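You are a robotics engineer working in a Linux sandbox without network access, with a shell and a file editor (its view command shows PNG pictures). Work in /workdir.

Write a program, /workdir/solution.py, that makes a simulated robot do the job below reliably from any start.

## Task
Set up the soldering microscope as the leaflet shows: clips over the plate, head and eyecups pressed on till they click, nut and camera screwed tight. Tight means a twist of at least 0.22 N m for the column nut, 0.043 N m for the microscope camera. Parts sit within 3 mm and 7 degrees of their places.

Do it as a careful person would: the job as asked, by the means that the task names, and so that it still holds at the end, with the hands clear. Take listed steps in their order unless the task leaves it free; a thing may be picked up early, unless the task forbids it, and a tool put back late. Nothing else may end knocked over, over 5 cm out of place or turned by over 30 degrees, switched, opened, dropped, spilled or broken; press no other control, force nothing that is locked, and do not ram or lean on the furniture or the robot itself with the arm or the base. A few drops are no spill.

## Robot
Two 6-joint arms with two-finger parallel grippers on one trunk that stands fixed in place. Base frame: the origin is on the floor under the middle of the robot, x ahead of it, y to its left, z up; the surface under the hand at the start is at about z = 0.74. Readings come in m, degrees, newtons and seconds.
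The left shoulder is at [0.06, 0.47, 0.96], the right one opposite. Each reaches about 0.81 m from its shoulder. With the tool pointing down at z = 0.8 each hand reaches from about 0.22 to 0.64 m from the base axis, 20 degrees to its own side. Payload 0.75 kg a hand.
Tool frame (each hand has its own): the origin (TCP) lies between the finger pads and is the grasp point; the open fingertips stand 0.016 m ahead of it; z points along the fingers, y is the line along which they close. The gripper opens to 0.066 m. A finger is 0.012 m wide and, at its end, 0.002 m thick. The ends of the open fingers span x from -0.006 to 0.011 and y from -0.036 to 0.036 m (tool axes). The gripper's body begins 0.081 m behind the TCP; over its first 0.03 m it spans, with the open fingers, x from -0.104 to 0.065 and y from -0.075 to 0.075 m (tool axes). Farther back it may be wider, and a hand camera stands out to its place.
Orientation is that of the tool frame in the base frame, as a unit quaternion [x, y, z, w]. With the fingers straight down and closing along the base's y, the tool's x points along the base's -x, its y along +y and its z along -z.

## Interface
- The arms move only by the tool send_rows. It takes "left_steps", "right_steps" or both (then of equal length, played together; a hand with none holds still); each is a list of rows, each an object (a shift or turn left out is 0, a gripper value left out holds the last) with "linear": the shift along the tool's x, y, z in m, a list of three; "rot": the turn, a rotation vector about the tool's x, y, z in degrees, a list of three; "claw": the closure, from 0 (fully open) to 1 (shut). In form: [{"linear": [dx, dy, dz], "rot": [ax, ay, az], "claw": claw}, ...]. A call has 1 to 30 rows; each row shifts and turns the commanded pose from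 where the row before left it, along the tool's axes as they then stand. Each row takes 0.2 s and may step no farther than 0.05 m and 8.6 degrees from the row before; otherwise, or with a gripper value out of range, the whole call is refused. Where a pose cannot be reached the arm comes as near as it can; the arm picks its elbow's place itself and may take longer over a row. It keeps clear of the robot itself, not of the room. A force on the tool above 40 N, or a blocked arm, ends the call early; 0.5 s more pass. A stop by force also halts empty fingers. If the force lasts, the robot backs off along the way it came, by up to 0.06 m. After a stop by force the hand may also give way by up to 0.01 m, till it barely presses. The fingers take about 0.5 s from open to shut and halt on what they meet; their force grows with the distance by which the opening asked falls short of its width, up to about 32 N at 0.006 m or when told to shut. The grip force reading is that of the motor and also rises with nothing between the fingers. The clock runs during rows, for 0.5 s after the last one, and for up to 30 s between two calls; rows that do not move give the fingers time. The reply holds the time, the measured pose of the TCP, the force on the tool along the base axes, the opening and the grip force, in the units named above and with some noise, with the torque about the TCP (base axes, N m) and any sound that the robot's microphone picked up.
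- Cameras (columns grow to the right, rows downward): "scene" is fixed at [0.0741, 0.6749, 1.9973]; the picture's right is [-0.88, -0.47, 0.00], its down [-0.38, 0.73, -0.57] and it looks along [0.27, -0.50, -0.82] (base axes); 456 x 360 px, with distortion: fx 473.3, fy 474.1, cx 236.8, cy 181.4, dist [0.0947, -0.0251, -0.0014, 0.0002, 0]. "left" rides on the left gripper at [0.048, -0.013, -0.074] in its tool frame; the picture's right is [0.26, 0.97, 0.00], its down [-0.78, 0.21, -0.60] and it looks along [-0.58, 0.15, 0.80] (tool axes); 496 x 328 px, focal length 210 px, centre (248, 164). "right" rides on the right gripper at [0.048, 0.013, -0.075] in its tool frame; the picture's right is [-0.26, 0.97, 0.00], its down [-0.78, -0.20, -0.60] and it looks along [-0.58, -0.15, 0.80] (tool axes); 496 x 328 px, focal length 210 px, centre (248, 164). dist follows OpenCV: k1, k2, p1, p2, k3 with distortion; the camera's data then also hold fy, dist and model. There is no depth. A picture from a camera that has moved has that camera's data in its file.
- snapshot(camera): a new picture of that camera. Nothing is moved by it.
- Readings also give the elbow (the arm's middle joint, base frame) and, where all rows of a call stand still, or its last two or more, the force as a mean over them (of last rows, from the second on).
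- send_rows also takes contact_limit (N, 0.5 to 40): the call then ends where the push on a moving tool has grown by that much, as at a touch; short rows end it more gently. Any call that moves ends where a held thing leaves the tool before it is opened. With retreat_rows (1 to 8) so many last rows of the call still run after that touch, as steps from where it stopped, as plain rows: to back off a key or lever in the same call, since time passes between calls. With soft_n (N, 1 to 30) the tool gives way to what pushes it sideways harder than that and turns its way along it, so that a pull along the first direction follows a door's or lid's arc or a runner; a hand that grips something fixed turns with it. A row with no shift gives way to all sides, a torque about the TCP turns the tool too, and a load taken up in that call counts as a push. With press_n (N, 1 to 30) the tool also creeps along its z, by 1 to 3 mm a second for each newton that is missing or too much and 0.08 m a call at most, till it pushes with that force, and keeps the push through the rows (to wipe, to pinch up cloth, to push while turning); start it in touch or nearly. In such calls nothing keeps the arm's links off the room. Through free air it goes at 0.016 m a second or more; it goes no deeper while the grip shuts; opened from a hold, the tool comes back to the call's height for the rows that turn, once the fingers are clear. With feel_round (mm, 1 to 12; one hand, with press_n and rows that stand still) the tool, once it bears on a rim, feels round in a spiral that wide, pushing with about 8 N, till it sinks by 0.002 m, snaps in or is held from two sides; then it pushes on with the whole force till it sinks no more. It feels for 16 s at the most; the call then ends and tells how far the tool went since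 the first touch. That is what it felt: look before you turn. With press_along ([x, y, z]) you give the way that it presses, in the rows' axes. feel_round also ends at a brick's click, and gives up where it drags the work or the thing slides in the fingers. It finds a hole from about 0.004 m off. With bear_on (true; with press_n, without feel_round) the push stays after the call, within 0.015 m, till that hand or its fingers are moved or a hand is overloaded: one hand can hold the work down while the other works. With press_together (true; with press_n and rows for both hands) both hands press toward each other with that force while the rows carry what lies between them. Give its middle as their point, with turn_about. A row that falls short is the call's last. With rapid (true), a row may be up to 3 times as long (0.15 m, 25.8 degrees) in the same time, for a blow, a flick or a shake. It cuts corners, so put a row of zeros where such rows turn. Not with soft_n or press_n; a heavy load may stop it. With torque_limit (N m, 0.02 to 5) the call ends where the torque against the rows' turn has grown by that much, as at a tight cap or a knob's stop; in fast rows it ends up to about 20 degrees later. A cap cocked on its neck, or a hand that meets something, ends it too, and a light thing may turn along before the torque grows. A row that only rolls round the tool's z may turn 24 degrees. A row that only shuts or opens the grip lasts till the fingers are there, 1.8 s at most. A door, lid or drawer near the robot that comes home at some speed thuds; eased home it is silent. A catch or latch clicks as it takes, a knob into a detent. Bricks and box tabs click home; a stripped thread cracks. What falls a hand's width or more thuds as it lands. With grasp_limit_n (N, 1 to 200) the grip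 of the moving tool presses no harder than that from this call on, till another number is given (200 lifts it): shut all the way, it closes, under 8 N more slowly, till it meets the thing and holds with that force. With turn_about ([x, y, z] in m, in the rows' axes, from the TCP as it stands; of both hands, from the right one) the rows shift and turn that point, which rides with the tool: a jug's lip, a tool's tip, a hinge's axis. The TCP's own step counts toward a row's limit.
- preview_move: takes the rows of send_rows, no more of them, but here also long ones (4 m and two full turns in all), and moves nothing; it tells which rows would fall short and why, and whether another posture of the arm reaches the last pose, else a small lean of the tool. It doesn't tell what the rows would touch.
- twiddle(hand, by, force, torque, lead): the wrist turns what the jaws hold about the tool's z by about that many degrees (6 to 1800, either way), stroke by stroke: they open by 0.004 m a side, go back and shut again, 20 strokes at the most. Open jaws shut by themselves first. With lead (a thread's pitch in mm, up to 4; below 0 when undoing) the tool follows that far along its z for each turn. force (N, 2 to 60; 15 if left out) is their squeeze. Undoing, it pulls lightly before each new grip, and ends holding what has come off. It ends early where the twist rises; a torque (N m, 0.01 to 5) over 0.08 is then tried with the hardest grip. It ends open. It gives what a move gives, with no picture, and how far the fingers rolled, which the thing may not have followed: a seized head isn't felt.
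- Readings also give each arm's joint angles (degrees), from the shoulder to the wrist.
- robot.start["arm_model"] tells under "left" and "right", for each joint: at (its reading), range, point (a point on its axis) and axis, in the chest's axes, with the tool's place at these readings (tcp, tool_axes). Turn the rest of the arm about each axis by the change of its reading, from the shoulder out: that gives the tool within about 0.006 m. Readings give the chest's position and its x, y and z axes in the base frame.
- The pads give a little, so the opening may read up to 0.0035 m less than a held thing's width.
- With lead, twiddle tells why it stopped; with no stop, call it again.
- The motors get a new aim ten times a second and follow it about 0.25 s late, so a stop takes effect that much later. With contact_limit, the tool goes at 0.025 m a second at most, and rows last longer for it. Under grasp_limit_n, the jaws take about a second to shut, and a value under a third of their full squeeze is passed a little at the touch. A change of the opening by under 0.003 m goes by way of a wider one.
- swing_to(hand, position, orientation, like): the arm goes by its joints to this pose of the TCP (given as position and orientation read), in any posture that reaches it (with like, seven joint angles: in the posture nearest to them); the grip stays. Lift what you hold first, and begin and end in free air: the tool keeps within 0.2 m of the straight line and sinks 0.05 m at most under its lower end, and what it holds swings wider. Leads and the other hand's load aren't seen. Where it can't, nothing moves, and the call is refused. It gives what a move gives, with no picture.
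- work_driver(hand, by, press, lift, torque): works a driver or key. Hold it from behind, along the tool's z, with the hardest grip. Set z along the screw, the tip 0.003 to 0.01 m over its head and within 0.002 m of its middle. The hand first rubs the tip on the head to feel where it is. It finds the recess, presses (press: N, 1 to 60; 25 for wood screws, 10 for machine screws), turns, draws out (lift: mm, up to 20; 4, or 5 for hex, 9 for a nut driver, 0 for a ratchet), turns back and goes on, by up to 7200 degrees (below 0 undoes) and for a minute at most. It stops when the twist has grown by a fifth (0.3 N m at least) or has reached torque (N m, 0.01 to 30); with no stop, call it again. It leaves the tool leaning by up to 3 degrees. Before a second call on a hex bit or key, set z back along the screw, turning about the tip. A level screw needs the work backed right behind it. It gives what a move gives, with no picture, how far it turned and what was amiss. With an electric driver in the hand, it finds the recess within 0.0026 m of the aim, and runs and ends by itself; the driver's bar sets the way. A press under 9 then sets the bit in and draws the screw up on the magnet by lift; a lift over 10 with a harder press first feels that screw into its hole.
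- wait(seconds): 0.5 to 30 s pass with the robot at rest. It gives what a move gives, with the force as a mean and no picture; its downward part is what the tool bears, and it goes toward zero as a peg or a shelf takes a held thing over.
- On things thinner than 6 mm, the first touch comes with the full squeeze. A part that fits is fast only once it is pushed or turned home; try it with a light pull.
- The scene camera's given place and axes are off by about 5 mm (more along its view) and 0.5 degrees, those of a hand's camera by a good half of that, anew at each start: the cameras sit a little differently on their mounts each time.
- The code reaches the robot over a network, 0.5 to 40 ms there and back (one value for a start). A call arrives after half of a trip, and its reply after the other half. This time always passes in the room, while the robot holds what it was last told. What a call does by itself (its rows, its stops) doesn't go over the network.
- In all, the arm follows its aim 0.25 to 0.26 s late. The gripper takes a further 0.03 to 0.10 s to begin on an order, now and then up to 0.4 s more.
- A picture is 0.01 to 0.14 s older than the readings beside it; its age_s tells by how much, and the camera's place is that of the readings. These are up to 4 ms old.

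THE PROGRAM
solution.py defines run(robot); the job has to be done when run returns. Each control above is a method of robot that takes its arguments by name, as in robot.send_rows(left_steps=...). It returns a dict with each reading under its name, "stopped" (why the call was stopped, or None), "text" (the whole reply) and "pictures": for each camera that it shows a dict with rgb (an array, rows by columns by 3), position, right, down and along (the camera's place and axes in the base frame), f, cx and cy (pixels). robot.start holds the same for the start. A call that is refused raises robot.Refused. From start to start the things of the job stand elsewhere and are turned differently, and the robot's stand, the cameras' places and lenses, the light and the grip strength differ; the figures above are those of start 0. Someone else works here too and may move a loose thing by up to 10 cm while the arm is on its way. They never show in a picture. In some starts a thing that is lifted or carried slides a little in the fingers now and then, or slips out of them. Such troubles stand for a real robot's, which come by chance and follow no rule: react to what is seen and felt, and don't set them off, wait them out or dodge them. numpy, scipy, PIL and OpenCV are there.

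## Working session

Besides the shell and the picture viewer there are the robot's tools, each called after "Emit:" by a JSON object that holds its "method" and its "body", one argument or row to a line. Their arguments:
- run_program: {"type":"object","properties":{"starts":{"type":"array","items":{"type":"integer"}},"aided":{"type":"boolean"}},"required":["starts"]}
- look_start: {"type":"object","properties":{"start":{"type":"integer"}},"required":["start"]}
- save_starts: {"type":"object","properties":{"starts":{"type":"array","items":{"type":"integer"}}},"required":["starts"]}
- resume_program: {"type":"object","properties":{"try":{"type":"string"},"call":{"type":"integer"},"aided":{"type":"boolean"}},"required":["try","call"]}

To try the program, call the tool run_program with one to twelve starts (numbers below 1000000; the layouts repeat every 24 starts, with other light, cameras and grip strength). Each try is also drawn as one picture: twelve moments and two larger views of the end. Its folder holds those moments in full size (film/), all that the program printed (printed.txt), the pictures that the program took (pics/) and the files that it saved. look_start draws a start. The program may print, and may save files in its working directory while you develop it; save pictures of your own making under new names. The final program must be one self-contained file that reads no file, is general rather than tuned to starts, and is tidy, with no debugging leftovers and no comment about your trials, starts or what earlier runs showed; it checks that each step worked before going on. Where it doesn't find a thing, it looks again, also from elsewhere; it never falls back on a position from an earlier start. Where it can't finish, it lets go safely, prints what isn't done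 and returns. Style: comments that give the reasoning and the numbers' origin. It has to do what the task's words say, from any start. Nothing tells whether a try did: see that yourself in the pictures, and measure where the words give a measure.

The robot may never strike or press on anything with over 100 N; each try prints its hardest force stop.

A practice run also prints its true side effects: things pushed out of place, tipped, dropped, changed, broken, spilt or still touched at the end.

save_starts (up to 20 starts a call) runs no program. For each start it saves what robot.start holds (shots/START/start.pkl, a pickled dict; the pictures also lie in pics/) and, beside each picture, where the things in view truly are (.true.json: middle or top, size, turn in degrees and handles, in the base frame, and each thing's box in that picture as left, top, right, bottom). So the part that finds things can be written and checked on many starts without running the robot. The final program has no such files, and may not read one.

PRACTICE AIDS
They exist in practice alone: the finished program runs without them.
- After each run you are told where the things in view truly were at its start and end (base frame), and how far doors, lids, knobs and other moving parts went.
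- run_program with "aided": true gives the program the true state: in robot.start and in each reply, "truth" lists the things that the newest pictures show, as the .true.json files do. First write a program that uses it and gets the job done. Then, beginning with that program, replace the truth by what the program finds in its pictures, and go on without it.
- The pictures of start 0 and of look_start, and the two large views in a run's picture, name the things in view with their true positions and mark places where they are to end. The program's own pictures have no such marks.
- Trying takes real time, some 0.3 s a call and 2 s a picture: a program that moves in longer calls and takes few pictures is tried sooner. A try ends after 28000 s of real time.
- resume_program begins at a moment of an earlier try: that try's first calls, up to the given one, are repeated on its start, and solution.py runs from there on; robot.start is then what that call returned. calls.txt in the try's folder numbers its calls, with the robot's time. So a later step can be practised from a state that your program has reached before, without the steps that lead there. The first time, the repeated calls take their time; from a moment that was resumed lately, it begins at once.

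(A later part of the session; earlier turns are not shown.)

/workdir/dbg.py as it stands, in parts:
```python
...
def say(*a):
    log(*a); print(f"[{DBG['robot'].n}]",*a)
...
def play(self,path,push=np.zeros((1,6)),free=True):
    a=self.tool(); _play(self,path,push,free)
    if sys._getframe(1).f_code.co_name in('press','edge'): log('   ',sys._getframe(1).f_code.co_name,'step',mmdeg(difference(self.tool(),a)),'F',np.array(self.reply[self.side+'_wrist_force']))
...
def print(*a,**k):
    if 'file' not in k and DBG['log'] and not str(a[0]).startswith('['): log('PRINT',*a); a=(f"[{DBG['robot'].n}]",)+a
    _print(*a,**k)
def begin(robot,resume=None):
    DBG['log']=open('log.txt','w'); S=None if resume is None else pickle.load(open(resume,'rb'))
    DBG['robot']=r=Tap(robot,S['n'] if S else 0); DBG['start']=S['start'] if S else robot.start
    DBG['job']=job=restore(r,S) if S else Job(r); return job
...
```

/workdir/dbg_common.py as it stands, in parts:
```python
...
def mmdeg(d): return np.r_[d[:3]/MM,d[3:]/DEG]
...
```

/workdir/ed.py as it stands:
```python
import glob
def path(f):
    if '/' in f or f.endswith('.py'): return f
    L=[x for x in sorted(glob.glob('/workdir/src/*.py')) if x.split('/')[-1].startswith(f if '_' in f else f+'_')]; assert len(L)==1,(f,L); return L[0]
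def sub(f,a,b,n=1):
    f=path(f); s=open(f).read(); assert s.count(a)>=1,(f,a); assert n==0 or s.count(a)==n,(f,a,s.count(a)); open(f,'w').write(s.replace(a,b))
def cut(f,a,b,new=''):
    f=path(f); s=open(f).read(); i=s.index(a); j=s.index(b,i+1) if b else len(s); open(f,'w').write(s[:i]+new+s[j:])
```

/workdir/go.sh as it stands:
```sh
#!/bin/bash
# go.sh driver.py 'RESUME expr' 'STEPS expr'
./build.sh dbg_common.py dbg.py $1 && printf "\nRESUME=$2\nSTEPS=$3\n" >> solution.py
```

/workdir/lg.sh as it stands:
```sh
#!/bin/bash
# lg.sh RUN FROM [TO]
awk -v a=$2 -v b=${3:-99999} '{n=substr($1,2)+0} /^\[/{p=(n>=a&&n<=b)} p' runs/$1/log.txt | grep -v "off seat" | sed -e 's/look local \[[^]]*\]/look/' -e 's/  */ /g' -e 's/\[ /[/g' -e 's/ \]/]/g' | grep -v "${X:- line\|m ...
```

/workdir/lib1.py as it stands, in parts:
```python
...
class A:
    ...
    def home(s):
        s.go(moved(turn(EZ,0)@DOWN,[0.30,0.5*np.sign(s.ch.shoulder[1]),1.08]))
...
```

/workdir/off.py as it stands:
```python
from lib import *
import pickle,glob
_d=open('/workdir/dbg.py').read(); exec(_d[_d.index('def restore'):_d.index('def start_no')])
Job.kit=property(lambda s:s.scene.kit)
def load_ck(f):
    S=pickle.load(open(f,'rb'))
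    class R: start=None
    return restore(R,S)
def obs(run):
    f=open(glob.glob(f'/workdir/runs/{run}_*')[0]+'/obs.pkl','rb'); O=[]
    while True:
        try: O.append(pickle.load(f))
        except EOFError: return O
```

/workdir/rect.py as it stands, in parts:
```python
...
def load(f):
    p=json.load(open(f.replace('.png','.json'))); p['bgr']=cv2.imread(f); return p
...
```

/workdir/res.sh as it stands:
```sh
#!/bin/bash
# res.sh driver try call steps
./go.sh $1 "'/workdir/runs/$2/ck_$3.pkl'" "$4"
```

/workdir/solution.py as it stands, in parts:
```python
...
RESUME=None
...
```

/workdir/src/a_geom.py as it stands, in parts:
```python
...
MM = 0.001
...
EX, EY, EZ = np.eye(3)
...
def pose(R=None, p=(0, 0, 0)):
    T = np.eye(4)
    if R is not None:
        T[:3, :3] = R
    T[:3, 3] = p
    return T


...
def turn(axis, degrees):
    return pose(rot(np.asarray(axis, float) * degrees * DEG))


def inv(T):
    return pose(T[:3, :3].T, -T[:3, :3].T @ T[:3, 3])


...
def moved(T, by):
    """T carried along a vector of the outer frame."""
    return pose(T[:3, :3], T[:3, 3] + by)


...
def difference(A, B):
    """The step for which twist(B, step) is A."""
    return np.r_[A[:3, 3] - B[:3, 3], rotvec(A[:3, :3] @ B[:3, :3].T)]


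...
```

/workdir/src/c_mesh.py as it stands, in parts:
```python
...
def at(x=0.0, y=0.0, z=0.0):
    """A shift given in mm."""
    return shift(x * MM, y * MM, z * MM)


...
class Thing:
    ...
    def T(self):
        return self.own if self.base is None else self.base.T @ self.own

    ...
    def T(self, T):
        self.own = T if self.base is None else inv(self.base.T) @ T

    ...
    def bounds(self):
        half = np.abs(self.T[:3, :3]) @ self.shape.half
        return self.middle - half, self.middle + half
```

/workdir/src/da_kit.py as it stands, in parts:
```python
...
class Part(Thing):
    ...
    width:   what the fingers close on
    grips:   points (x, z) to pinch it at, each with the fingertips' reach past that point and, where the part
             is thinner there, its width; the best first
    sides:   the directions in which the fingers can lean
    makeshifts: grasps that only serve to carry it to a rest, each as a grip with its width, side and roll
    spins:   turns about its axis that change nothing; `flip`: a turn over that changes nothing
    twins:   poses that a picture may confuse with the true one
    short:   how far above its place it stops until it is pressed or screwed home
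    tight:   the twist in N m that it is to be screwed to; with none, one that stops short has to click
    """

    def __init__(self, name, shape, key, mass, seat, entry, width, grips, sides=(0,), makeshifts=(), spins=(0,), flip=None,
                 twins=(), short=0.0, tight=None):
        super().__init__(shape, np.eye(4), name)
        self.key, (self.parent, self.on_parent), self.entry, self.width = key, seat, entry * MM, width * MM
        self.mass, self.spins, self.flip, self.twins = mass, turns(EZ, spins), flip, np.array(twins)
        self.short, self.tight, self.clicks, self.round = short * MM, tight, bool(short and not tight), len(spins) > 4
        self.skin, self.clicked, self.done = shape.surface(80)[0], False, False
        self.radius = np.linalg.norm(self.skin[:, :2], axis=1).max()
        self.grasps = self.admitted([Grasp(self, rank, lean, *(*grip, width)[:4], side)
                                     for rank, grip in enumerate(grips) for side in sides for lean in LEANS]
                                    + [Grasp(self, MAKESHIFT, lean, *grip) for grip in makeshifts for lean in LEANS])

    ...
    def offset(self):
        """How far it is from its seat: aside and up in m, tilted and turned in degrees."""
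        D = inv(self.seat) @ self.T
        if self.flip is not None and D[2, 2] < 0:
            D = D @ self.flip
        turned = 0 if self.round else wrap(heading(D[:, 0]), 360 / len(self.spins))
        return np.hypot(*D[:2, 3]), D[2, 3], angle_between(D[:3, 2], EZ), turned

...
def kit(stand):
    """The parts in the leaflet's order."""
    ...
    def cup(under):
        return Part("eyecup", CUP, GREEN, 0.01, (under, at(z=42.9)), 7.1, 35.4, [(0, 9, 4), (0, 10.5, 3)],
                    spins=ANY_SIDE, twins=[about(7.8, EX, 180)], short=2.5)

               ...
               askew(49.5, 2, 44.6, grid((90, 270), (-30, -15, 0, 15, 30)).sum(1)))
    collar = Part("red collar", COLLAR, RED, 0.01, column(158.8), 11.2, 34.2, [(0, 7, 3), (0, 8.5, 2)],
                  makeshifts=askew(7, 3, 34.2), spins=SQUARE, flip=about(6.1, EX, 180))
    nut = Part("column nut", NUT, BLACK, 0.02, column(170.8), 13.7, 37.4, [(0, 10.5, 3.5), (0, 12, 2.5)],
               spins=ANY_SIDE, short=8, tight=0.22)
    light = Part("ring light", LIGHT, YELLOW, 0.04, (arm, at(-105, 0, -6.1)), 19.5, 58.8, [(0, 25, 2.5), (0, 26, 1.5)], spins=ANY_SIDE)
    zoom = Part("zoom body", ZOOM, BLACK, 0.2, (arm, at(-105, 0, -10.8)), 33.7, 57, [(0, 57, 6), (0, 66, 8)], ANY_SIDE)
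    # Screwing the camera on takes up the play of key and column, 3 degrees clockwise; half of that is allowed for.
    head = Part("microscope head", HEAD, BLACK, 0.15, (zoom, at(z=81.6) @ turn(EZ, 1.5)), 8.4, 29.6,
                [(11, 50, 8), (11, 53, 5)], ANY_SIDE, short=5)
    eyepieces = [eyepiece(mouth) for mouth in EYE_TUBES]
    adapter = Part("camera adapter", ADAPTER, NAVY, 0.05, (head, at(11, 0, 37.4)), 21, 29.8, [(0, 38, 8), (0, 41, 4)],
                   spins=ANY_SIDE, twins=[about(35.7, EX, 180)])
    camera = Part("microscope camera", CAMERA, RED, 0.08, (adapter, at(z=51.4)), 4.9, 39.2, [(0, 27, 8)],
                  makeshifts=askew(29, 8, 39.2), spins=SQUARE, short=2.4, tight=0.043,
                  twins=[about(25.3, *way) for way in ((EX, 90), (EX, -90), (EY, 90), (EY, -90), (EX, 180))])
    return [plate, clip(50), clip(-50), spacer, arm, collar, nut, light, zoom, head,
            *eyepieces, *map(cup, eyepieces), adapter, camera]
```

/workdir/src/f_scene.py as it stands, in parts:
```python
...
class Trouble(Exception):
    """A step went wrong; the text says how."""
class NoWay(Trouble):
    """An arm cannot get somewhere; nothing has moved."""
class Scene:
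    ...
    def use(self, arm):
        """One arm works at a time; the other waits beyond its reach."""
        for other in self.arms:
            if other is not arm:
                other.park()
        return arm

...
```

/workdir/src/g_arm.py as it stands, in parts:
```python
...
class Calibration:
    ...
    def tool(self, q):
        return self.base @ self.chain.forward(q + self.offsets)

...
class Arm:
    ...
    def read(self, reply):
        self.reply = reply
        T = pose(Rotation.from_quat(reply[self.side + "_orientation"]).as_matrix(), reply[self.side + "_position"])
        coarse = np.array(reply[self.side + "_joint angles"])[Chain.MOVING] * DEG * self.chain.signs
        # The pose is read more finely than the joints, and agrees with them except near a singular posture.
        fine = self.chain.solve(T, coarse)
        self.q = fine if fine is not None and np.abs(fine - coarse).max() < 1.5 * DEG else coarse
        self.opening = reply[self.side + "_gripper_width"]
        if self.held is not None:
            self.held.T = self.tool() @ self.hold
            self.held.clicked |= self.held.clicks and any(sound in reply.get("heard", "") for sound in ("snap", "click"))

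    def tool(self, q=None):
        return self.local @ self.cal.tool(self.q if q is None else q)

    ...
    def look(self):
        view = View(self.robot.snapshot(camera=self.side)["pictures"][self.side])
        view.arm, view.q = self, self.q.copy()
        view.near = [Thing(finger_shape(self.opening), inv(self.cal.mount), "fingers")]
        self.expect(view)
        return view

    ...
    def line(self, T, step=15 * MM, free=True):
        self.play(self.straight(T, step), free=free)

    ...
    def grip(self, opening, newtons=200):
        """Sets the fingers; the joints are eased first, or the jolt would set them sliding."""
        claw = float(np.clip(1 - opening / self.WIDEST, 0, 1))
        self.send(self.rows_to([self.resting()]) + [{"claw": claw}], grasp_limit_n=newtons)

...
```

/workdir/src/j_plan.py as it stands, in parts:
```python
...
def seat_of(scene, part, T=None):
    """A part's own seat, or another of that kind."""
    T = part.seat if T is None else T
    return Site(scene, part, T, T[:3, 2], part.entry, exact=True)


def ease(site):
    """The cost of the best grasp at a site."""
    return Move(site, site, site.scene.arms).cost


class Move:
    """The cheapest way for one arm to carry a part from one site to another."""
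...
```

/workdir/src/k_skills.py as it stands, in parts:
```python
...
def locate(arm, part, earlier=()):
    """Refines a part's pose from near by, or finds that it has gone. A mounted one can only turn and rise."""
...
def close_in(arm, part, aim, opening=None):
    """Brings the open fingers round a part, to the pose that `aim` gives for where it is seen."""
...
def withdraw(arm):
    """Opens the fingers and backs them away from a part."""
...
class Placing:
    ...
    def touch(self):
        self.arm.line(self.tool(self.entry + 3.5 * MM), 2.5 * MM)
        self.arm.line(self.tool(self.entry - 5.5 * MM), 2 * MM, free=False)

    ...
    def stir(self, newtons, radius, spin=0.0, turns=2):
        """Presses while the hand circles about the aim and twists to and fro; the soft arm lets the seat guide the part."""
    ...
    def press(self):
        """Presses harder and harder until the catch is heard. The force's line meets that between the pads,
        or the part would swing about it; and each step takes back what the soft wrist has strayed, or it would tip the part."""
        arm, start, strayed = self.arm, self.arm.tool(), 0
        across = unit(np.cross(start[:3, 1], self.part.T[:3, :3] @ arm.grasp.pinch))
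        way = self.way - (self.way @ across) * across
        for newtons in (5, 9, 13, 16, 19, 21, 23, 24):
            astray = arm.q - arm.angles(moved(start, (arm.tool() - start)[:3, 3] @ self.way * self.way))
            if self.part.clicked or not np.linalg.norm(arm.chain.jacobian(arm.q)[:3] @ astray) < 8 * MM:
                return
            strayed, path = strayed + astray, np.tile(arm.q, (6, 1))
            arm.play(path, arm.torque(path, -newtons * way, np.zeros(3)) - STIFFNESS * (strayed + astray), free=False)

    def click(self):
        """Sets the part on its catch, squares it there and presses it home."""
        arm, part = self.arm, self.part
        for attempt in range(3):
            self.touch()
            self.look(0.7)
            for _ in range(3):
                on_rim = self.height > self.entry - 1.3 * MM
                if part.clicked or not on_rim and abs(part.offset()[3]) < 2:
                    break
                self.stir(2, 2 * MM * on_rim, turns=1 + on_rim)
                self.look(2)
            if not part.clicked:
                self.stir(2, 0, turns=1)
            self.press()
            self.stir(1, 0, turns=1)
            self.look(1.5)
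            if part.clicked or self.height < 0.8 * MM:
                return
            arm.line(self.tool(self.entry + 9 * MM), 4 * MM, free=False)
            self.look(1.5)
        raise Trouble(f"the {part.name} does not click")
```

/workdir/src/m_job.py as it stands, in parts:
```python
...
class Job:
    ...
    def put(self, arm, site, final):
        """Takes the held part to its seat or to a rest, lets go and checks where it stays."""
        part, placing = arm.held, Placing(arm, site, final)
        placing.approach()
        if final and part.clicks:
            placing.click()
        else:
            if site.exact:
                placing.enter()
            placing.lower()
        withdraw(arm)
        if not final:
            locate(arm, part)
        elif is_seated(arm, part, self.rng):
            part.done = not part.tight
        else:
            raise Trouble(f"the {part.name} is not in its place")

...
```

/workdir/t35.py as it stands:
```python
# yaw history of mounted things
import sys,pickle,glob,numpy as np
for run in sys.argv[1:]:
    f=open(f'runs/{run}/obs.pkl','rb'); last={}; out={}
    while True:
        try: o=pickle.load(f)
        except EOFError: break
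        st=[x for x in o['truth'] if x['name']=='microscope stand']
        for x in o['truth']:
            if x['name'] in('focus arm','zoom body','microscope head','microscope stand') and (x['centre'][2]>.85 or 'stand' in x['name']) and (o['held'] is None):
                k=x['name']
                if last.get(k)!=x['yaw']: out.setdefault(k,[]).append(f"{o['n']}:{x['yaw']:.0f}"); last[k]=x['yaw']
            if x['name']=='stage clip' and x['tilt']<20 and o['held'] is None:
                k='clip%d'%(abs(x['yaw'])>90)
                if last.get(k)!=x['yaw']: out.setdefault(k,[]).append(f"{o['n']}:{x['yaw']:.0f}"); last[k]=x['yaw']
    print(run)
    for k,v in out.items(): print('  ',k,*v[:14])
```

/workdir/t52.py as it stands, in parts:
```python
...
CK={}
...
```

View /workdir/runs/054_start46/film.png

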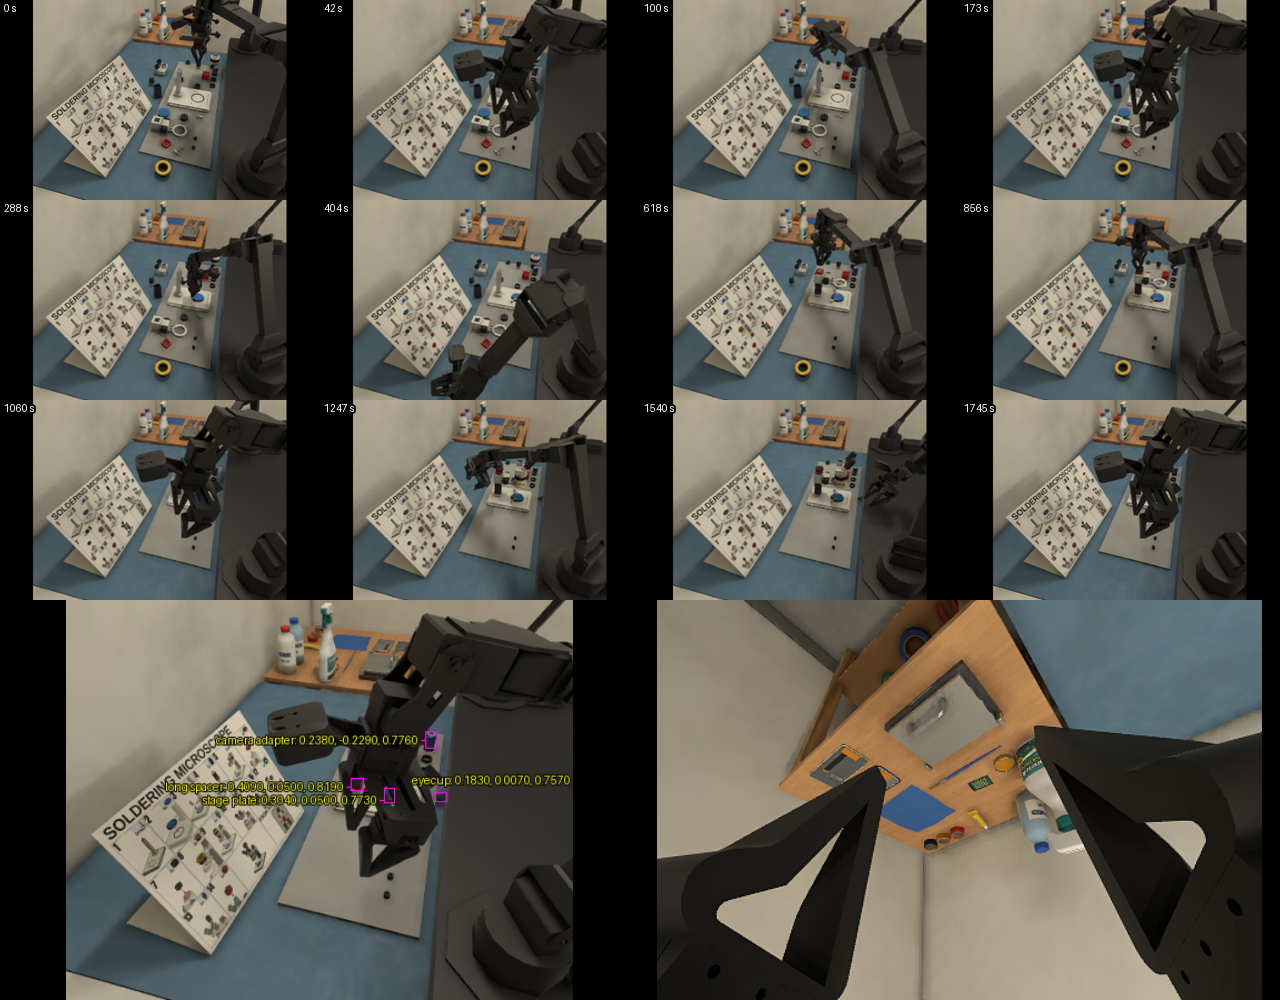

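```bash
cd /workdir; python - <<'EOF'
import pickle,numpy as np
f=open('runs/054_start46/obs.pkl','rb'); last=None
while True:
    try: o=pickle.load(f)
    except EOFError: break
    c=[(tuple(x['centre']),x['tilt']) for x in o['truth'] if x['name']=='eyecup' and x['centre'][1]>-.25]
    if c and c!=last: print(o['n'],c); last=c
EOF
X=mass W=200 ./lg.sh 054_start46 770 784; cat > t57.py <<'EOF'
from t52 import *
import t52
t52.CK[99]=sorted(glob.glob('runs/054_start46/ck_*'),key=lambda f:int(f.split('_')[-1][:-4]))[-1]
job=load_ck(CK[99]); sc=job.scene; print(sc.trunk.T[:3,3],sc.trunk.bounds(),sc.board.T[:3,3])
EOF
python t57.py; sed -n 1,60p src/h_survey.py | grep -n "WORK_X" 
```

```text
91 [((0.319, -0.067, 0.756), 0)]
752 [((0.318, -0.069, 0.788), 0)]
755 [((0.24, 0.083, 1.044), 29)]
757 [((0.246, 0.08, 1.033), 29)]
760 [((0.25, 0.08, 1.024), 29)]
762 [((0.255, 0.077, 1.026), 30)]
764 [((0.254, 0.079, 1.026), 29)]
766 [((0.256, 0.079, 1.027), 30)]
775 [((0.263, 0.076, 1.01), 93)]
780 [((0.182, 0.007, 0.757), 51)]
[770] press step [1.7 1.1 -0.4 0.5 -0.1 0.3] F [-9.5 5.4 17.2]
[771] press step [0.6 -1. -0.6 -0.2 -0.1 -0.1] F [-10.6 7. 20.7]
[772] press step [0.8 -0.3 -1.6 -0.3 0. -0.2] F [-12. 1.9 20.7]
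[773] press step [21. -6. -15.5 -1.5 0.1 -1.6] F [-8.3 6.6 17.1]
[773] press() h 6.9 -> -23.3 off [26.6 -9.9 -1.6 0.1 -2.3] F [-8.3 6.6 17.1]
[774] stir(1, 0) h -23.3 -> -29.2 off [16.7 -5.2 -0.9 0.1 -0.4] F [2.6 13.6 1.1]
[775] look stand [0.1 0.8 -0.2] 0.71 | eyepiece 0.24/164 d[-0.5 -0.2 -0.5 0. -0.1 0.] truth-me [1.6 13.5 -0.9] tilt 31/30 | held 0.23/96 d[-0.5 0.1 -0.1 1. -3. -0.1] truth-me [-8.2 -1.8 15.4] tilt 93/
[776] look stand [0.1 0.6 -0.2] 0.71 | eyepiece 0.24/198 d[0. -0.6 0.1 -0. -0. 0.] truth-me [1. 13.9 -1.5] tilt 31/30 | held 0.00/19 d[-0. 0. -0. 0. 0. 0.] truth-me [-8.3 -0.3 14.6] tilt 93/29
[776] click() h 16.4 -> -27.8 off [15.2 -7.1 -0.6 0.8 -0.4] F [2.6 13.6 1.1]
[777] REPLY send_rows None {'heard': 'thud'}
[777] grip 51.4 -> 51.1 0.0 [-0.1 -0.7 -2.3 -0.2 0. -0.]
[778] line 14 miss [-0.5 -0.2 0.9 -0.2 0.1 -0.1] F [1. 5.8 -1.9]
[779] line 27 miss [-2. 0.3 0.5 -0.2 0.2 0.1] F [-0.1 4. -3.2]
[780] look stand [0.2 0.5 -0.1] 0.63 | eyecup 0.30/90 d[-1.6 0.3 -1. -3.9 5.6 -1.5] truth-me [-88.4 -70.1 -237.8] tilt 51/24
[780] settle eyecup [5.7 -28. 8.2 0.]
[781] look stand [0.1 0.3 -0.1] 0.56 | eyecup 0.22/163 d[-0.3 -0.4 -0.4 -1.3 0.4 -6.6] truth-me [-73.5 -75.2 -261.5] tilt 51/30
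[782] look stand [0.1 0.2 -0.2] 0.73 | eyecup 0.28/89 d[-0. -0.6 -0.6 -2.9 -2.1 -1.1] truth-me [-88.1 -70. -237.] tilt 51/27
[783] look stand [0.1 0.6 -0.2] 0.61 | eyecup 0.42/61 d[-0.2 0.3 -0.9 -4.2 1.7 -1.3] truth-me [-88.5 -71.1 -236.9] tilt 51/23
[783] PRINT Trying again: the eyecup is not where it was.
[784] grip 66.0 -> 66.1 0.0 [-0.1 0.7 1.4 0.4 -0.1 0.]
[ 0.   -0.    0.96] (array([-0.09, -0.61,  0.74]), array([0.18, 0.61, 1.96])) [0.34 0.05 0.75]
5:WORK_X, WORK_Y = (-0.19, 0.38), (-0.59, 0.59)           # the bench within the arms' reach, in the board's axes
```

```bash
cd /workdir; W=260 ./lg.sh 054_start46 742 769 | sed 's/stand [^|]*//'; python t35.py 054_start46 | grep "head\|zoom\|arm"; for r in runs/05[34]_*; do echo $r $(awk '/PLAN eyecup/{p=1} /PLAN camera adapter/{p=0} p' $r/log.txt | grep -o " touch() h [^ ]* -> [^ ]*\| stir(2[^)]*) h [^ ]* -> [^ ]*\|press step\|heard\|PLAN eyecup [a-z]*\|lean [-0-9]*" | sed 's/ h [^ ]* ->//; s/press step/p/; s/PLAN eyecup/|/; s/stir(2, 0.002)/S/; s/stir(2, 0\.*0*)/s/; s/touch()/t/' | tr '\n' ' '); done
```

```text
[742] look | eyecup 0.81/162 d[-0. -0. -0. -0.2 -0.2 -0.1] truth-me [-0.1 0.1 0.2] tilt 0/0
[744] look | eyecup 0.81/351 d[0.1 0.1 0. -0.1 -0.3 0.5] truth-me [-0.2 0.1 0.1] tilt 0/0
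[745] grip 51.4 -> 51.3 0.1 [0.2 0.2 0. 0.2 -0.1 0.]
[750] grip 0.0 -> 32.1 33.1 [-0.9 -0.9 -0.7 -0.1 0.1 -0.]
[752] look | held 0.82/187 d[-0.8 -0. -0.5 -0.1 -1.5 0.1] truth-me [-0.8 -0.6 1.] tilt 0/2
[755] look | eyepiece 0.77/120 d[-0.3 -0.3 -0.2 0. -0.1 0.] truth-me [0.1 -0.4 -0.3] tilt 30/30 | held 0.76/187 d[-0. -0. 0.1 0.2 -0.9 0.] truth-me [-0.7 -0.6 0.9] tilt 29/30
[757] look | eyepiece 0.83/120 d[-0.3 -0.2 -0.3 -0. -0.1 -0.] truth-me [0. -0.4 -0.3] tilt 30/30 | held 0.74/188 d[0. 0. -0.1 0. 0.5 0.1] truth-me [-0.1 -1.6 0.6] tilt 29/30
[759] touch() h 16.4 -> 7.2 off [-5. 0.3 0.2 0.1 0.3] F [2.3 17.3 5.8]
[760] look | eyepiece 0.84/69 d[-0. 0.2 -0. -0.1 -0. -0.1] truth-me [-0.3 -0. -0.6] tilt 30/30 | held 0.72/185 d[0.2 0. -0.2 0. 1.5 0.] truth-me [-0.1 -0.6 0.2] tilt 29/30
[761] stir(2, np.float64(0.002)) h 6.9 -> 6.1 off [0.4 -2.8 0. -0.3 -0.3] F [2.1 15.3 4.7]
[762] look | eyepiece 0.78/74 d[-0.1 0.2 0. -0.1 0. -0.] truth-me [0.7 0.6 -0.6] tilt 30/30 | held 0.67/186 d[-0.1 -0. 0.1 -0.1 -0.8 -0.] truth-me [-0.6 -1.6 -0.5] tilt 30/30
[763] stir(2, np.float64(0.002)) h 6.5 -> 6.4 off [-0.8 -1.8 0.2 0.3 -0.3] F [2.9 16.1 6.]
[764] look | eyepiece 0.77/64 d[-0.1 0.2 0. -0.1 -0. -0.1] truth-me [0.4 0.1 -0.5] tilt 30/30 | held 0.66/185 d[-0. -0. -0. 0.1 0.1 -0.] truth-me [-0.4 -1.2 0.2] tilt 29/30
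[765] stir(2, np.float64(0.002)) h 6.7 -> 6.6 off [1.2 -2.6 0. -0.3 -0.5] F [1.8 12.1 5.7]
[766] look | eyepiece 0.82/80 d[-0.2 -0.2 -0.1 -0.1 -0. -0.1] truth-me [0.3 -0.2 -0.3] tilt 30/30 | held 0.69/187 d[-0. 0. 0. -0.2 -0.7 -0.1] truth-me [-0.7 -1.8 0.2] tilt 30/30
[767] stir(2, 0) h 6.6 -> 6.9 off [0.4 -1.4 0. -0. -0.2] F [-3.7 -12.7 -0.9]
[768] press step [0.4 0.2 -0.8 -0.1 -0.1 0.] F [-2.7 10.4 13.3]
[769] press step [1.7 -1.7 -0.9 0. 0.4 -0.5] F [-5.6 6.6 14.7]
   focus arm 366:-90
   zoom body 647:-90 738:-91
   microscope head 685:-88 738:-89
runs/053_start11 | right lean 10 t 5.0 heard s 0.4 | right lean 0 heard t 0.2
runs/053_start14 | right lean 0 t 4.2 s 4.0 heard p | right lean 40 t 4.6 s 0.9 heard p
runs/053_start5
runs/053_start6 | right lean 0 t 4.7 s 2.5 heard p | right lean 40 t 2.1 heard s -0.4
runs/054_start24 | right lean 30 t 2.0 heard s 1.1 | right lean 20 t 0.8 heard s 0.3
runs/054_start27 | right lean 45 t 5.9 s 1.3 heard p | right lean 30 t 1.6 heard s 0.2
runs/054_start29 | right lean 10 t 4.1 s 1.0 heard p | right lean 0 t 1.3 s 0.9 heard p
runs/054_start37 | right lean -30 t 1.2 heard s 0.4 | right lean 20 t 0.7 heard s 0.4
runs/054_start42 | right lean 10 t 3.1 s 1.9 heard p | right lean 40 t 3.0 heard s -0.2
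runs/054_start43 | right lean 0 t 5.0 s 1.7 heard p | right lean -10 t 1.4 heard s 0.1
runs/054_start46 | right lean 10 t 7.2 s 6.9 p p p p p p heard
runs/054_start47 | right lean -30 t 5.6 s 6.1 p heard p | right lean 10 t 4.5 s 1.4 heard p
```

```bash
cd /workdir; grep -h "REPLY snapshot" runs/05*/log.txt | head -3; X=mass W=200 ./lg.sh 054_start46 753 759 | grep line; cat > x6.py <<'EOF'
def run(robot):
    job=begin(robot,RESUME); sc=job.scene; p=job.kit[9]
    def tr(): return [(x['name'].split()[-1],x['yaw'],x['centre']) for x in job.robot.truth if x['name'] in('microscope head','zoom body','focus arm')]
    try:
        m=Move(seat_of(sc,p),seat_of(sc,p),sc.arms); arm=sc.use(m.arm); arm.grasp=m.grasp
        close_in(arm,p,lambda:p.T@m.grasp.T); say(tr(),p.offset())
        arm.grip(0); T0=arm.tool(); F=pose(None,p.T[:3,3])
        for a in (3,6,9,12,15,12,9):
            arm.line(F@turn(EZ,a)@inv(F)@T0,2*MM,free=False); arm.look()
            say(a,mmdeg(difference(arm.tool(),T0)),arm.reply[arm.side+'_moment'],tr())
        withdraw(arm); locate(arm,p); say(tr(),p.offset())
    except Exception: say(traceback.format_exc()[-400:])
EOF
./res.sh x6.py 054_start29 750 '[]'
```

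```text
[756] line 13 miss [-0.5 1.1 -0.7 -0. 0.2 0.1] F [3.4 19.9 5.1]
[758] line 6 miss [-0.4 -0.5 0.6 -0. 0.2 -0.2] F [3. 18. 3.1]
[759] line 10 miss [-4.2 0.2 4.1 0.2 0.1 0.3] F [2.3 17.3 5.8]
2859 solution.py
```

Emit:
{"method": "resume_program", "body": {
  "try": "054_start29",
  "call": 750,
  "aided": true
}}

```text
start 29: the program ran to its end; ended at 1110 s after 31 calls; force stops 0; side effects: none; picture: runs/055_start29/film.png
truly, at the start (base frame, m): stage plate middle [0.397, 0.344, 0.753], turned -57.0 degrees; stage clip middle [0.514, 0.421, 0.745], turned 70.0 degrees; stage clip middle [0.248, 0.356, 0.752], turned 11.0 degrees; long spacer middle [0.315, 0.373, 0.785], turned -23.0 degrees; focus arm middle [0.618, 0.023, 0.769], turned 83.0 degrees; red collar middle [0.376, 0.115, 0.754], turned 163.0 degrees; ring light middle [0.487, 0.231, 0.762], turned 117.0 degrees; zoom body middle [0.663, -0.165, 0.785], turned -179.0 degrees; eyepiece middle [0.292, 0.136, 0.773], turned 55.0 degrees; eyepiece middle [0.446, -0.321, 0.773], turned 34.0 degrees; camera adapter middle [0.317, -0.323, 0.776], turned -6.0 degrees; column nut middle [0.474, 0.31, 0.756], turned -17.0 degrees; microscope head middle [0.563, -0.326, 0.78], turned -166.0 degrees; eyecup middle [0.352, -0.179, 0.756], turned 92.0 degrees; eyecup middle [0.33, -0.391, 0.752], turned -58.0 degrees; microscope camera middle [0.41, -0.22, 0.769], turned -38.0 degrees
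truly, at the end (base frame, m): stage plate middle [0.354, 0.003, 0.773], turned -141.0 degrees; stage clip middle [0.371, 0.036, 0.776], turned -24.0 degrees; long spacer middle [0.459, 0.003, 0.819], turned 0.0 degrees; focus arm middle [0.401, 0.003, 0.882], turned -90.0 degrees; red collar middle [0.459, 0.003, 0.913], turned -180.0 degrees; ring light middle [0.354, 0.003, 0.865], turned 125.0 degrees; zoom body middle [0.361, 0.003, 0.891], turned -90.0 degrees; eyepiece middle [0.293, 0.137, 0.773], turned 56.0 degrees; camera adapter middle [0.318, -0.322, 0.776], turned -6.0 degrees; column nut middle [0.459, 0.004, 0.927], turned -130.0 degrees; microscope head middle [0.345, 0.003, 0.965], turned -91.0 degrees; eyecup middle [0.331, -0.391, 0.752], turned -60.0 degrees; microscope stand middle [0.394, 0.003, 0.84], turned -90.0 degrees; microscope board middle [0.393, 0.002, 0.751], turned -90.0 degrees
[762] [('arm', -90.0, [0.401, 0.003, 0.882]), ('body', -92.0, [0.361, 0.004, 0.891]), ('head', -95.0, [0.345, 0.003, 0.965])] (np.float64(0.0012725411844220296), np.float64(0.001266236118506292), np.float64(2.320791539822888), np.float64(-6.68050942391335))
[765] 3 [-0.4  0.4  0.3  0.2 -0.   2.8] [0.07, 0.19, 0.0] [('arm', -90.0, [0.401, 0.003, 0.882]), ('body', -92.0, [0.361, 0.004, 0.891]), ('head', -95.0, [0.346, 0.004, 0.965])]
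[767] 6 [ 0.1  0.4  0.2  0.1 -0.   5.8] [0.04, -0.08, -0.02] [('arm', -90.0, [0.401, 0.003, 0.882]), ('body', -91.0, [0.361, 0.004, 0.891]), ('head', -95.0, [0.346, 0.004, 0.965])]
[769] 9 [-0.3  0.2  0.4 -0.1 -0.2  7.9] [-0.11, -0.03, -0.14] [('arm', -90.0, [0.401, 0.003, 0.882]), ('body', -90.0, [0.361, 0.004, 0.891]), ('head', -93.0, [0.346, 0.003, 0.965])]
[771] 12 [-0.5  0.4  0.3 -0.1 -0.2 10.4] [-0.34, -0.12, -0.25] [('arm', -90.0, [0.401, 0.003, 0.882]), ('body', -88.0, [0.361, 0.003, 0.891]), ('head', -91.0, [0.346, 0.002, 0.965])]
[773] 15 [-2.   0.6  0.7  0.1 -0.2 13.1] [0.14, 0.17, -0.23] [('arm', -90.0, [0.401, 0.003, 0.882]), ('body', -88.0, [0.36, 0.002, 0.891]), ('head', -88.0, [0.344, 0.001, 0.965])]
[775] 12 [-1.2  1.1 -0.  -0.3  0.2 12.2] [0.23, 0.23, 0.07] [('arm', -90.0, [0.401, 0.003, 0.882]), ('body', -89.0, [0.36, 0.003, 0.891]), ('head', -89.0, [0.345, 0.002, 0.965])]
[777] 9 [-0.4  0.9  0.1 -0.   0.3 10.1] [0.33, 0.17, 0.21] [('arm', -90.0, [0.401, 0.003, 0.882]), ('body', -90.0, [0.361, 0.003, 0.891]), ('head', -91.0, [0.345, 0.003, 0.965])]
[781] [('arm', -90.0, [0.401, 0.003, 0.882]), ('body', -90.0, [0.361, 0.003, 0.891]), ('head', -91.0, [0.345, 0.003, 0.965])] (np.float64(0.0006792673074914418), np.float64(0.0007275218968928465), np.float64(1.2478482899793366), np.float64(-2.6134125798785703))
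```

```bash
cd /workdir; grep -n "class Thing" -A32 src/c_mesh.py; grep -n "^def fit" -A70 src/e_vision.py; ls runs/054_start47/ck_*
```

```text
143:class Thing:
144-    """A shape at a pose. One that is fastened to a base goes along with it."""
145-
146-    def __init__(self, shape, T, name=""):
147-        self.shape, self.name, self.base, self.T = shape, name, None, T
148-
149-    @property
150-    def T(self):
151-        return self.own if self.base is None else self.base.T @ self.own
152-
153-    @T.setter
154-    def T(self, T):
155-        self.own = T if self.base is None else inv(self.base.T) @ T
156-
157-    def fasten(self, base):
158-        self.base, self.T = base, self.T
159-
160-    @property
161-    def middle(self):
162-        return apply(self.T, self.shape.middle)
163-
164-    def bounds(self):
165-        half = np.abs(self.T[:3, :3]) @ self.shape.half
166-        return self.middle - half, self.middle + half
204:def fit(views, things, loose, marks=(), reaches=(6, 3, 2)):
205-    """Moves the things in `loose` (thing: information on its present pose; bases first) and each camera
206-    that has `info` until the edges of `loose` and `marks` lie on the pictures' edges.
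207-    Returns for each of those things the share of its edge points found and their number."""
208-    wanted = list(loose) + [t for t in marks if t not in loose]
209-    unknowns = list(loose) + [v for v in views if v.info is not None]
210-    priors = [(t.T.copy(), loose[t]) for t in loose] + [(v.prior, v.info) for v in unknowns[len(loose):]]
211-    count = 6 * len(unknowns)
212-    if not views:
213-        return {thing: (0.0, 0) for thing in wanted}
214-    for reach in reaches:
215-        blocks = []
216-        for view in views:
217-            outline = Outline(view, things, wanted)
218-            offsets, credit = outline.search(view, reach)
219-            slopes, J = outline.slopes(view), np.zeros((len(offsets), count))
220-            for k, thing in enumerate(wanted):
221-                own, riding = outline.owner == k, thing in view.near
222-                frame = np.eye(4) if riding else view.T
223-                g, X = slopes[own] @ frame[:3, :3].T, apply(frame, outline.points[own])
224-                mover = thing
225-                while mover not in loose and mover.base is not None:
226-                    mover = mover.base
227-                if mover in loose:
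228-                    j = 6 * unknowns.index(mover)
229-                    J[own, j:j + 6] = np.c_[g, np.cross(X - mover.T[:3, 3], g)]
230-                if view.info is not None and not riding:
231-                    j = 6 * unknowns.index(view)
232-                    J[own, j:j + 6] = -np.c_[g, np.cross(X - view.T[:3, 3], g)]
233-            blocks.append((J, offsets, credit, np.where(outline.sure, 1.0, 0.4), outline.owner))
234-        J, offsets, credit, trust, owner = (np.concatenate(part) for part in zip(*blocks))
235-        held, pull, step = np.zeros((count, count)), np.zeros(count), np.zeros(count)
236-        for k, (unknown, (T, info)) in enumerate(zip(unknowns, priors)):
237-            held[6 * k:6 * k + 6, 6 * k:6 * k + 6] = info
238-            pull[6 * k:6 * k + 6] = info @ difference(T, unknown.T)
239-        # Each point is shared among its candidate edges and "no edge"; the sharing narrows step by step.
240-        for sigma in np.geomspace(reach / 2, max(0.5, reach / 6), 7) if count else ():
241-            like = credit * np.exp(-0.5 * ((offsets - (J @ step)[:, None]) / sigma) ** 2)
242-            total = like.sum(1) + 1e-9
243-            weight = trust * total / (total + 0.25) / EDGE_SIGMA ** 2
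244-            aim = (like * offsets).sum(1) / total
245-            step = np.linalg.solve(J.T @ (J * weight[:, None]) + held, J.T @ (weight * aim) + pull)
246-        for unknown, T in [(unknown, twist(unknown.T, own)) for unknown, own in zip(unknowns, step.reshape(-1, 6))]:
247-            unknown.T = T
248-    found = (np.minimum(2 * credit, 1) * (np.abs(offsets - (J @ step)[:, None]) < 0.9)).max(1)
249-    if count:
250-        spread_of = np.linalg.inv(J.T @ (J * weight[:, None]) + held)
251-        for k, unknown in enumerate(unknowns):
252-            unknown.covariance = spread_of[6 * k:6 * k + 6, 6 * k:6 * k + 6]
253-    return {thing: ((trust * found)[owner == k].sum() / (trust[owner == k].sum() + 3), int((owner == k).sum()))
254-            for k, thing in enumerate(wanted)}
255-
256-
257-def edge_scores(view, outline, motions, blur=1.3):
258-    """How well an outline lies on edges after each of many rigid motions in the camera's axes."""
259-    image = view.smooth(blur)
260-    across, down = (cv2.Sobel(image, cv2.CV_32F, 1 - k, k, scale=1 / 8) for k in (0, 1))
261-    level, trust = image.mean(2), np.where(outline.sure, 1.0, 0.4)
262-    full = np.clip(0.3 * outline.size, 0.07, 0.25) / blur
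263-    scores = []
264-    for M in np.array_split(motions, len(motions) * len(trust) // 150000 + 1):
265-        uv = view.pixels(outline.points @ M[:, :3, :3].transpose(0, 2, 1) + M[:, None, :3, 3])
266-        change = lookup(across, uv) * outline.normal[:, :1] + lookup(down, uv) * outline.normal[:, 1:]
267-        r = np.clip(outline.response(change, lookup(level, uv)) / full, -0.5, 1) * view.inside(uv)
268-        scores.append(r @ trust / (trust.sum() + 3))
269-    return np.concatenate(scores)
270-
271-
272-def aim_camera(view, things, marks, degrees):
273-    """Turns a camera that may point wrong by this much so that the marks fall on the picture's edges."""
274-    for span, step, blur in ((degrees, 1.0, 2.5), (1.5, 0.5, 1.5)):
runs/054_start47/ck_112.pkl
runs/054_start47/ck_144.pkl
runs/054_start47/ck_200.pkl
runs/054_start47/ck_228.pkl
runs/054_start47/ck_254.pkl
runs/054_start47/ck_280.pkl
runs/054_start47/ck_468.pkl
runs/054_start47/ck_492.pkl
runs/054_start47/ck_525.pkl
runs/054_start47/ck_557.pkl
runs/054_start47/ck_585.pkl
runs/054_start47/ck_614.pkl
runs/054_start47/ck_643.pkl
runs/054_start47/ck_672.pkl
runs/054_start47/ck_698.pkl
runs/054_start47/ck_853.pkl
runs/054_start47/ck_86.pkl
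```

```bash
cd /workdir; for r in runs/05[134]_*; do echo $r $(awk '/PLAN microscope head/{p=1} /PLAN eyepiece/{p=0} p' $r/log.txt | grep -o " touch() h [^ ]* -> [^ ]*\| stir(2.*) h [^ ]* -> [^ ]*\|press step\|heard\|PLAN microscope head [a-z]*\|lean [-0-9]*\|settle microscope head.*" | sed 's/press step/p/; s/PLAN microscope head/|/; s/touch() h [^ ]* ->/t/' | tr '\n' ' '); done
cat > e.py <<'EOF'
from ed import *
sub('da_kit','''    tight:   the twist in N m that it is to be screwed to; with none, one that stops short has to click
''','''    tight:   the twist in N m that it is to be screwed to
    catch:   the greatest push in N that it may need to click home
''')
sub('da_kit','short=0.0, tight=None):','short=0.0, tight=None, catch=0):')
sub('da_kit','self.short, self.tight, self.clicks, self.round = short * MM, tight, bool(short and not tight), len(spins) > 4',
 'self.short, self.tight, self.catch, self.round = short * MM, tight, catch, len(spins) > 4')
sub('da_kit','short=2.5)','short=2.5, catch=13)')
sub('da_kit','ANY_SIDE, short=5)','ANY_SIDE, short=5, catch=24)')
sub('g_arm','self.held.clicked |= self.held.clicks and any(','self.held.clicked |= self.held.catch > 0 and any(')
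sub('m_job','if final and part.clicks:','if final and part.catch:')
sub('k_sk','''            if self.part.clicked or not np.linalg.norm''','''            if self.part.clicked or newtons > self.part.catch or not np.linalg.norm''')
cut('k_sk','    def click(self):',None,'''    def square(self):
        """Turns the part to its direction. It may roll between the pads, so each go is followed by a look."""
        for _ in range(4):
            if abs(self.part.offset()[3]) > 1.8:
                self.stir(1, 0, turns=1)
                self.look(3)

    def click(self):
        """Sets the part on its catch and presses it home. From the rim it would slide off, so there it is stirred or aimed anew."""
        arm, part = self.arm, self.part

        def on_rim():
            return not part.clicked and self.height > self.entry - 1.3 * MM

        for attempt in range(5):
            self.touch()
            self.look(0.7)
            for _ in range(2):
                if on_rim():
                    self.stir(2, (2 + attempt / 2) * MM)
                    self.look(2)
            if not on_rim():
                self.square()
                if not part.clicked:
                    self.stir(2, 0, turns=1)
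                self.press()
                self.stir(1, 0, turns=1)
                self.look(2)
                aside, up, tilt, _ = part.offset()
                if part.clicked or aside < 3 * MM and -3 * MM < up < 0.5 * MM and tilt < 5 and attempt:
                    return self.square()
            arm.line(self.tool(self.entry + 9 * MM), 4 * MM, free=False)
            self.look(1.5)
        raise Trouble(f"the {part.name} does not click")
''')
s=open('src/l_screw.py').read()
s+='''

def straighten(scene, cup):
    """Screwing turns head and focus arm to the end of their play. A light hold on an eyecup leads them back."""
    def place(thing):
        return thing.T if thing is scene.stand else place(thing.parent) @ thing.on_parent

    head, site = cup.parent.parent, seat_of(scene, cup)
    move = Move(site, site, scene.arms)
    if move.cost == np.inf:
        raise NoWay("no hand reaches the eyecup")
    arm, on_cup = scene.use(move.arm), inv(cup.T) @ site.T @ move.taken @ move.grasp.T
    arm.grasp = move.grasp
    close_in(arm, head, lambda: cup.T @ on_cup, cup.width + 20 * MM)
    for gain in (1, 1.5, 2, 2.5):               # the soft arm has to aim beyond where the cup is to go
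        miss = (place(cup) - cup.T)[:3, 3] * [1, 1, 0]
        if np.linalg.norm(miss) < 1.8 * MM:
            break
        if gain == 1:
            arm.grip(0, newtons=10)
        arm.line(moved(arm.tool(), gain * miss), 1.5 * MM, free=False)
        locate(arm, head)
    withdraw(arm)
'''
open('src/l_screw.py','w').write(s)
EOF
python e.py; grep -n "clicks" src/*.py dbg.py; cat > x6.py <<'EOF'
def run(robot):
    job=begin(robot,RESUME); sc=job.scene
    def tr(): return [(x['name'].split()[-1],x['yaw'],x['centre']) for x in job.robot.truth if x['name'] in('microscope head','zoom body','focus arm','eyecup','microscope stand')]
    try:
        cup=min(job.kit[12:14],key=lambda c:ease(seat_of(sc,c)))
        straighten(sc,cup); locate(next(a for a in sc.arms if not a.parked),job.kit[9]); say(tr(),job.kit[9].offset())
    except Exception: say(traceback.format_exc()[-400:])
EOF
./res.sh x6.py 054_start47 853 '[]'
```

```text
runs/051_start1 | right lean 20 t 7.9 stir(2, np.float64(0.002)) h 7.2 -> 5.5 stir(2, 0) h 5.9 -> 5.8 p p p heard p settle microscope head [ 0.3 1. 0.9 -2. ]
runs/051_start12 | right lean 10 t 6.4 stir(2, 0) h 6.5 -> 6.0 p p p heard p settle microscope head [ 1.4 0.4 1.4 -2.7]
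runs/051_start5
runs/051_start6
runs/053_start11 | right lean 30 | right lean 30 t 6.2 stir(2, 0) h 6.1 -> 6.5 p p p p heard p settle microscope head [1.5 1.5 2.5 4. ]
runs/053_start14 | right lean 10 t 6.5 stir(2, 0) h 6.6 -> 6.8 p p p heard p settle microscope head [1.3 0.8 0.2 0.7]
runs/053_start5
runs/053_start6 | right lean 10 t 6.9 stir(2, 0) h 6.8 -> 6.7 p p p heard p settle microscope head [ 1.4 0.8 1.5 -1.9]
runs/054_start24 | right lean 0 t 7.0 stir(2, 0) h 6.7 -> 6.7 p p p heard p settle microscope head [ 0.4 1. 0.5 -1.8]
runs/054_start27 | right lean -10 t 6.8 stir(2, 0) h 7.0 -> 7.1 p p p heard p settle microscope head [0.4 0.8 0.7 0. ]
runs/054_start29 | right lean 10 | right lean 10 t 5.9 stir(2, 0) h 5.7 -> 5.6 p p heard p settle microscope head [ 1.2 0.7 1.8 -6.4]
runs/054_start37 | left lean 40 t 5.7 stir(2, 0) h 5.7 -> 5.2 p p p heard p settle microscope head [ 0.7 1.4 1.7 -0.5]
runs/054_start42 | right lean 20 t 5.6 stir(2, 0) h 6.1 -> 5.9 p p p heard p settle microscope head [ 0.5 1. 1.5 -1.9]
runs/054_start43 | right lean -10 t 5.8 stir(2, 0) h 5.9 -> 5.7 p p p heard p settle microscope head [ 0.6 1.2 1. -0.2]
runs/054_start46 | right lean -45 t 5.9 stir(2, 0) h 6.1 -> 5.7 p p heard p settle microscope head [0.5 0.2 0.5 0.8]
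runs/054_start47 | right lean 30 t 7.1 stir(2, 0) h 7.1 -> 6.0 p p p heard p settle microscope head [ 1. 0.8 1. -2.2]
2890 solution.py
```

```bash
cd /workdir; cat > e.py <<'EOF'
from ed import *
sub('da_kit','(zoom, at(z=81.6) @ turn(EZ, 1.5)), 8.4,','(zoom, at(z=82.3) @ turn(EZ, 1.5)), 8,')
sub('k_sk','''        def on_rim():
            return not part.clicked and self.height > self.entry - 1.3 * MM
''','''        def on_rim():                           # a picture may err by a mm, so the test gets milder
            return not part.clicked and self.height > self.entry - (1.3 - 0.3 * attempt) * MM
''')
EOF
python e.py; ./res.sh x6.py 054_start47 853 '[]'
```

```text
2890 solution.py
```

Emit:
{"method": "resume_program", "body": {
  "try": "054_start47",
  "call": 853,
  "aided": true
}}

```text
start 47: the program ran to its end; ended at 1268 s after 17 calls; force stops 0; side effects: mi cup0 is still touched; picture: runs/056_start47/film.png
truly, at the start (base frame, m): stage plate middle [0.302, 0.479, 0.753], turned -88.0 degrees; stage clip middle [0.407, 0.536, 0.745], turned 38.0 degrees; stage clip middle [0.249, 0.237, 0.753], turned 67.0 degrees; long spacer middle [0.573, 0.152, 0.777], turned -87.0 degrees; focus arm middle [0.444, 0.336, 0.773], turned -90.0 degrees; red collar middle [0.375, 0.217, 0.754], turned 155.0 degrees; ring light middle [0.278, 0.306, 0.762], turned 104.0 degrees; zoom body middle [0.527, -0.069, 0.793], turned -79.0 degrees; eyepiece middle [0.298, -0.025, 0.773], turned 95.0 degrees; eyepiece middle [0.457, -0.095, 0.773], turned 89.0 degrees; camera adapter middle [0.452, -0.327, 0.755], turned -1.0 degrees; column nut middle [0.502, 0.547, 0.748], turned -172.0 degrees; microscope head middle [0.603, -0.195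, 0.776], turned 146.0 degrees; eyecup middle [0.27, -0.277, 0.756], turned -7.0 degrees; eyecup middle [0.249, -0.216, 0.756], turned -79.0 degrees; microscope camera middle [0.38, -0.17, 0.769], turned 14.0 degrees
truly, at the end (base frame, m): stage plate middle [0.353, 0.1, 0.773], turned -150.0 degrees; stage clip middle [0.37, 0.067, 0.776], turned -153.0 degrees; stage clip middle [0.371, 0.134, 0.776], turned -25.0 degrees; long spacer middle [0.458, 0.101, 0.819], turned -1.0 degrees; focus arm middle [0.4, 0.101, 0.882], turned -91.0 degrees; red collar middle [0.458, 0.1, 0.913], turned -1.0 degrees; ring light middle [0.352, 0.101, 0.868], turned 91.0 degrees; zoom body middle [0.359, 0.098, 0.895], turned -86.0 degrees; eyepiece middle [0.317, 0.11, 1.004], turned 86.0 degrees; eyepiece middle [0.319, 0.049, 0.994], turned 160.0 degrees; camera adapter middle [0.362, 0.082, 0.997], turned -90.0 degrees; column nut middle [0.458, 0.1, 0.927], turned -2.0 degrees; microscope head middle [0.343, 0.086, 0.967], turned -88.0 degrees; eyecup middle [0.304, 0.105, 1.026], turned -104.0 degrees; eyecup middle [0.306, 0.046, 1.016], turned -140.0 degrees; microscope camera middle [0.362, 0.075, 1.04], turned 27.0 degrees
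[870] hten(sc,cup); locate(next(a for a in sc.arms if not a.parked),job.kit[9]); say(tr(),job.kit[9].offset())
    ~~~~~~~~~~^^^^^^^^
  File "solution.py", line 2537, in straighten
    locate(arm, head)
    ~~~~~~^^^^^^^^^^^
  File "solution.py", line 2086, in locate
    raise Trouble(f"the {part.name} does not show where it should")
<run_path>.Trouble: the microscope head does not show where it should
```

```bash
cd /workdir; X=mass W=220 ./lg.sh 056_start47 853 870 | head -20
```

```text
[854] grip 55.4 -> 55.4 0.1 [0.2 0.9 2.1 -0.2 0.1 0.2]
[857] look stand [0.8 0.9 -0.1] 0.88 | microscope head 0.87/209 d[-1.2 -1.7 0.5 0.1 -0.1 -1.1] truth-me [0.5 -2.3 -1.1] tilt 0/0
[858] line 26 miss [-0. -0.7 -0.2 -0.1 0.1 0.1] F [0.3 -0.7 2.8]
[859] look stand [0.7 1. -0.1] 0.85 | microscope head 0.87/223 d[-1.1 0.1 0.1 0.1 -0.1 0.] truth-me [0.6 -1.8 -1.2] tilt 0/0
[860] line 12 miss [0.2 -0.4 0.8 0.2 0.3 0.3] F [-0.1 -1.7 2.7]
[861] line 9 miss [-0.7 0. -1.1 -0.2 0.1 -0.1] F [0.6 -0.8 3.8]
[862] grip 0.0 -> 32.7 9.3 [0.1 -0.1 -0.4 -0.1 -0.1 -0.]
[863] line 9 miss [2.7 3.3 0.6 -0.1 -0.2 0.5] F [-3.7 9.4 -0.8]
[864] look stand [0.8 0.9 -0.1] 0.86 | microscope head 0.82/195 d[-1.3 0.1 0.4 0.5 -0.2 0.8] truth-me [0.9 -1.8 -1.5] tilt 1/1
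[865] line 10 miss [2.4 2.6 1.2 -0.2 -0.1 0.4] F [-2.9 9.7 0.6]
[866] look stand [0.9 0.9 -0.1] 0.84 | microscope head 0.50/194 d[-2.2 -2. 1.5 -0.6 -1.3 -0.5] truth-me [1.5 -2.9 -1.9] tilt 2/1
[867] line 11 miss [1.3 1.7 1.9 -0. -0.2 0.1] F [-3.6 9. -0.8]
[868] look stand [0.7 1.1 -0.1] 0.84 | microscope head 0.42/184 d[-2. -3.2 1.7 -3.2 -1.1 -0.3] truth-me [2.1 -7.3 -2.5] tilt 4/3
[869] line 18 miss [1.6 2. 1.9 0.1 0. 0.] F [-4. 10. -0.5]
[870] look stand [0.7 1. -0.1] 0.89 | microscope head 0.22/239 d[-1.5 0. -2. 0.5 1. -2.2] truth-me [-0.8 -15.3 0.] tilt 9/1
[870] hten(sc,cup); locate(next(a for a in sc.arms if not a.parked),job.kit[9]); say(tr(),job.kit[9].offset())
 ~~~~~~~~~~^^^^^^^^
 File "solution.py", line 2537, in straighten
 locate(arm, head)
 ~~~~~~^^^^^^^^^^^
```

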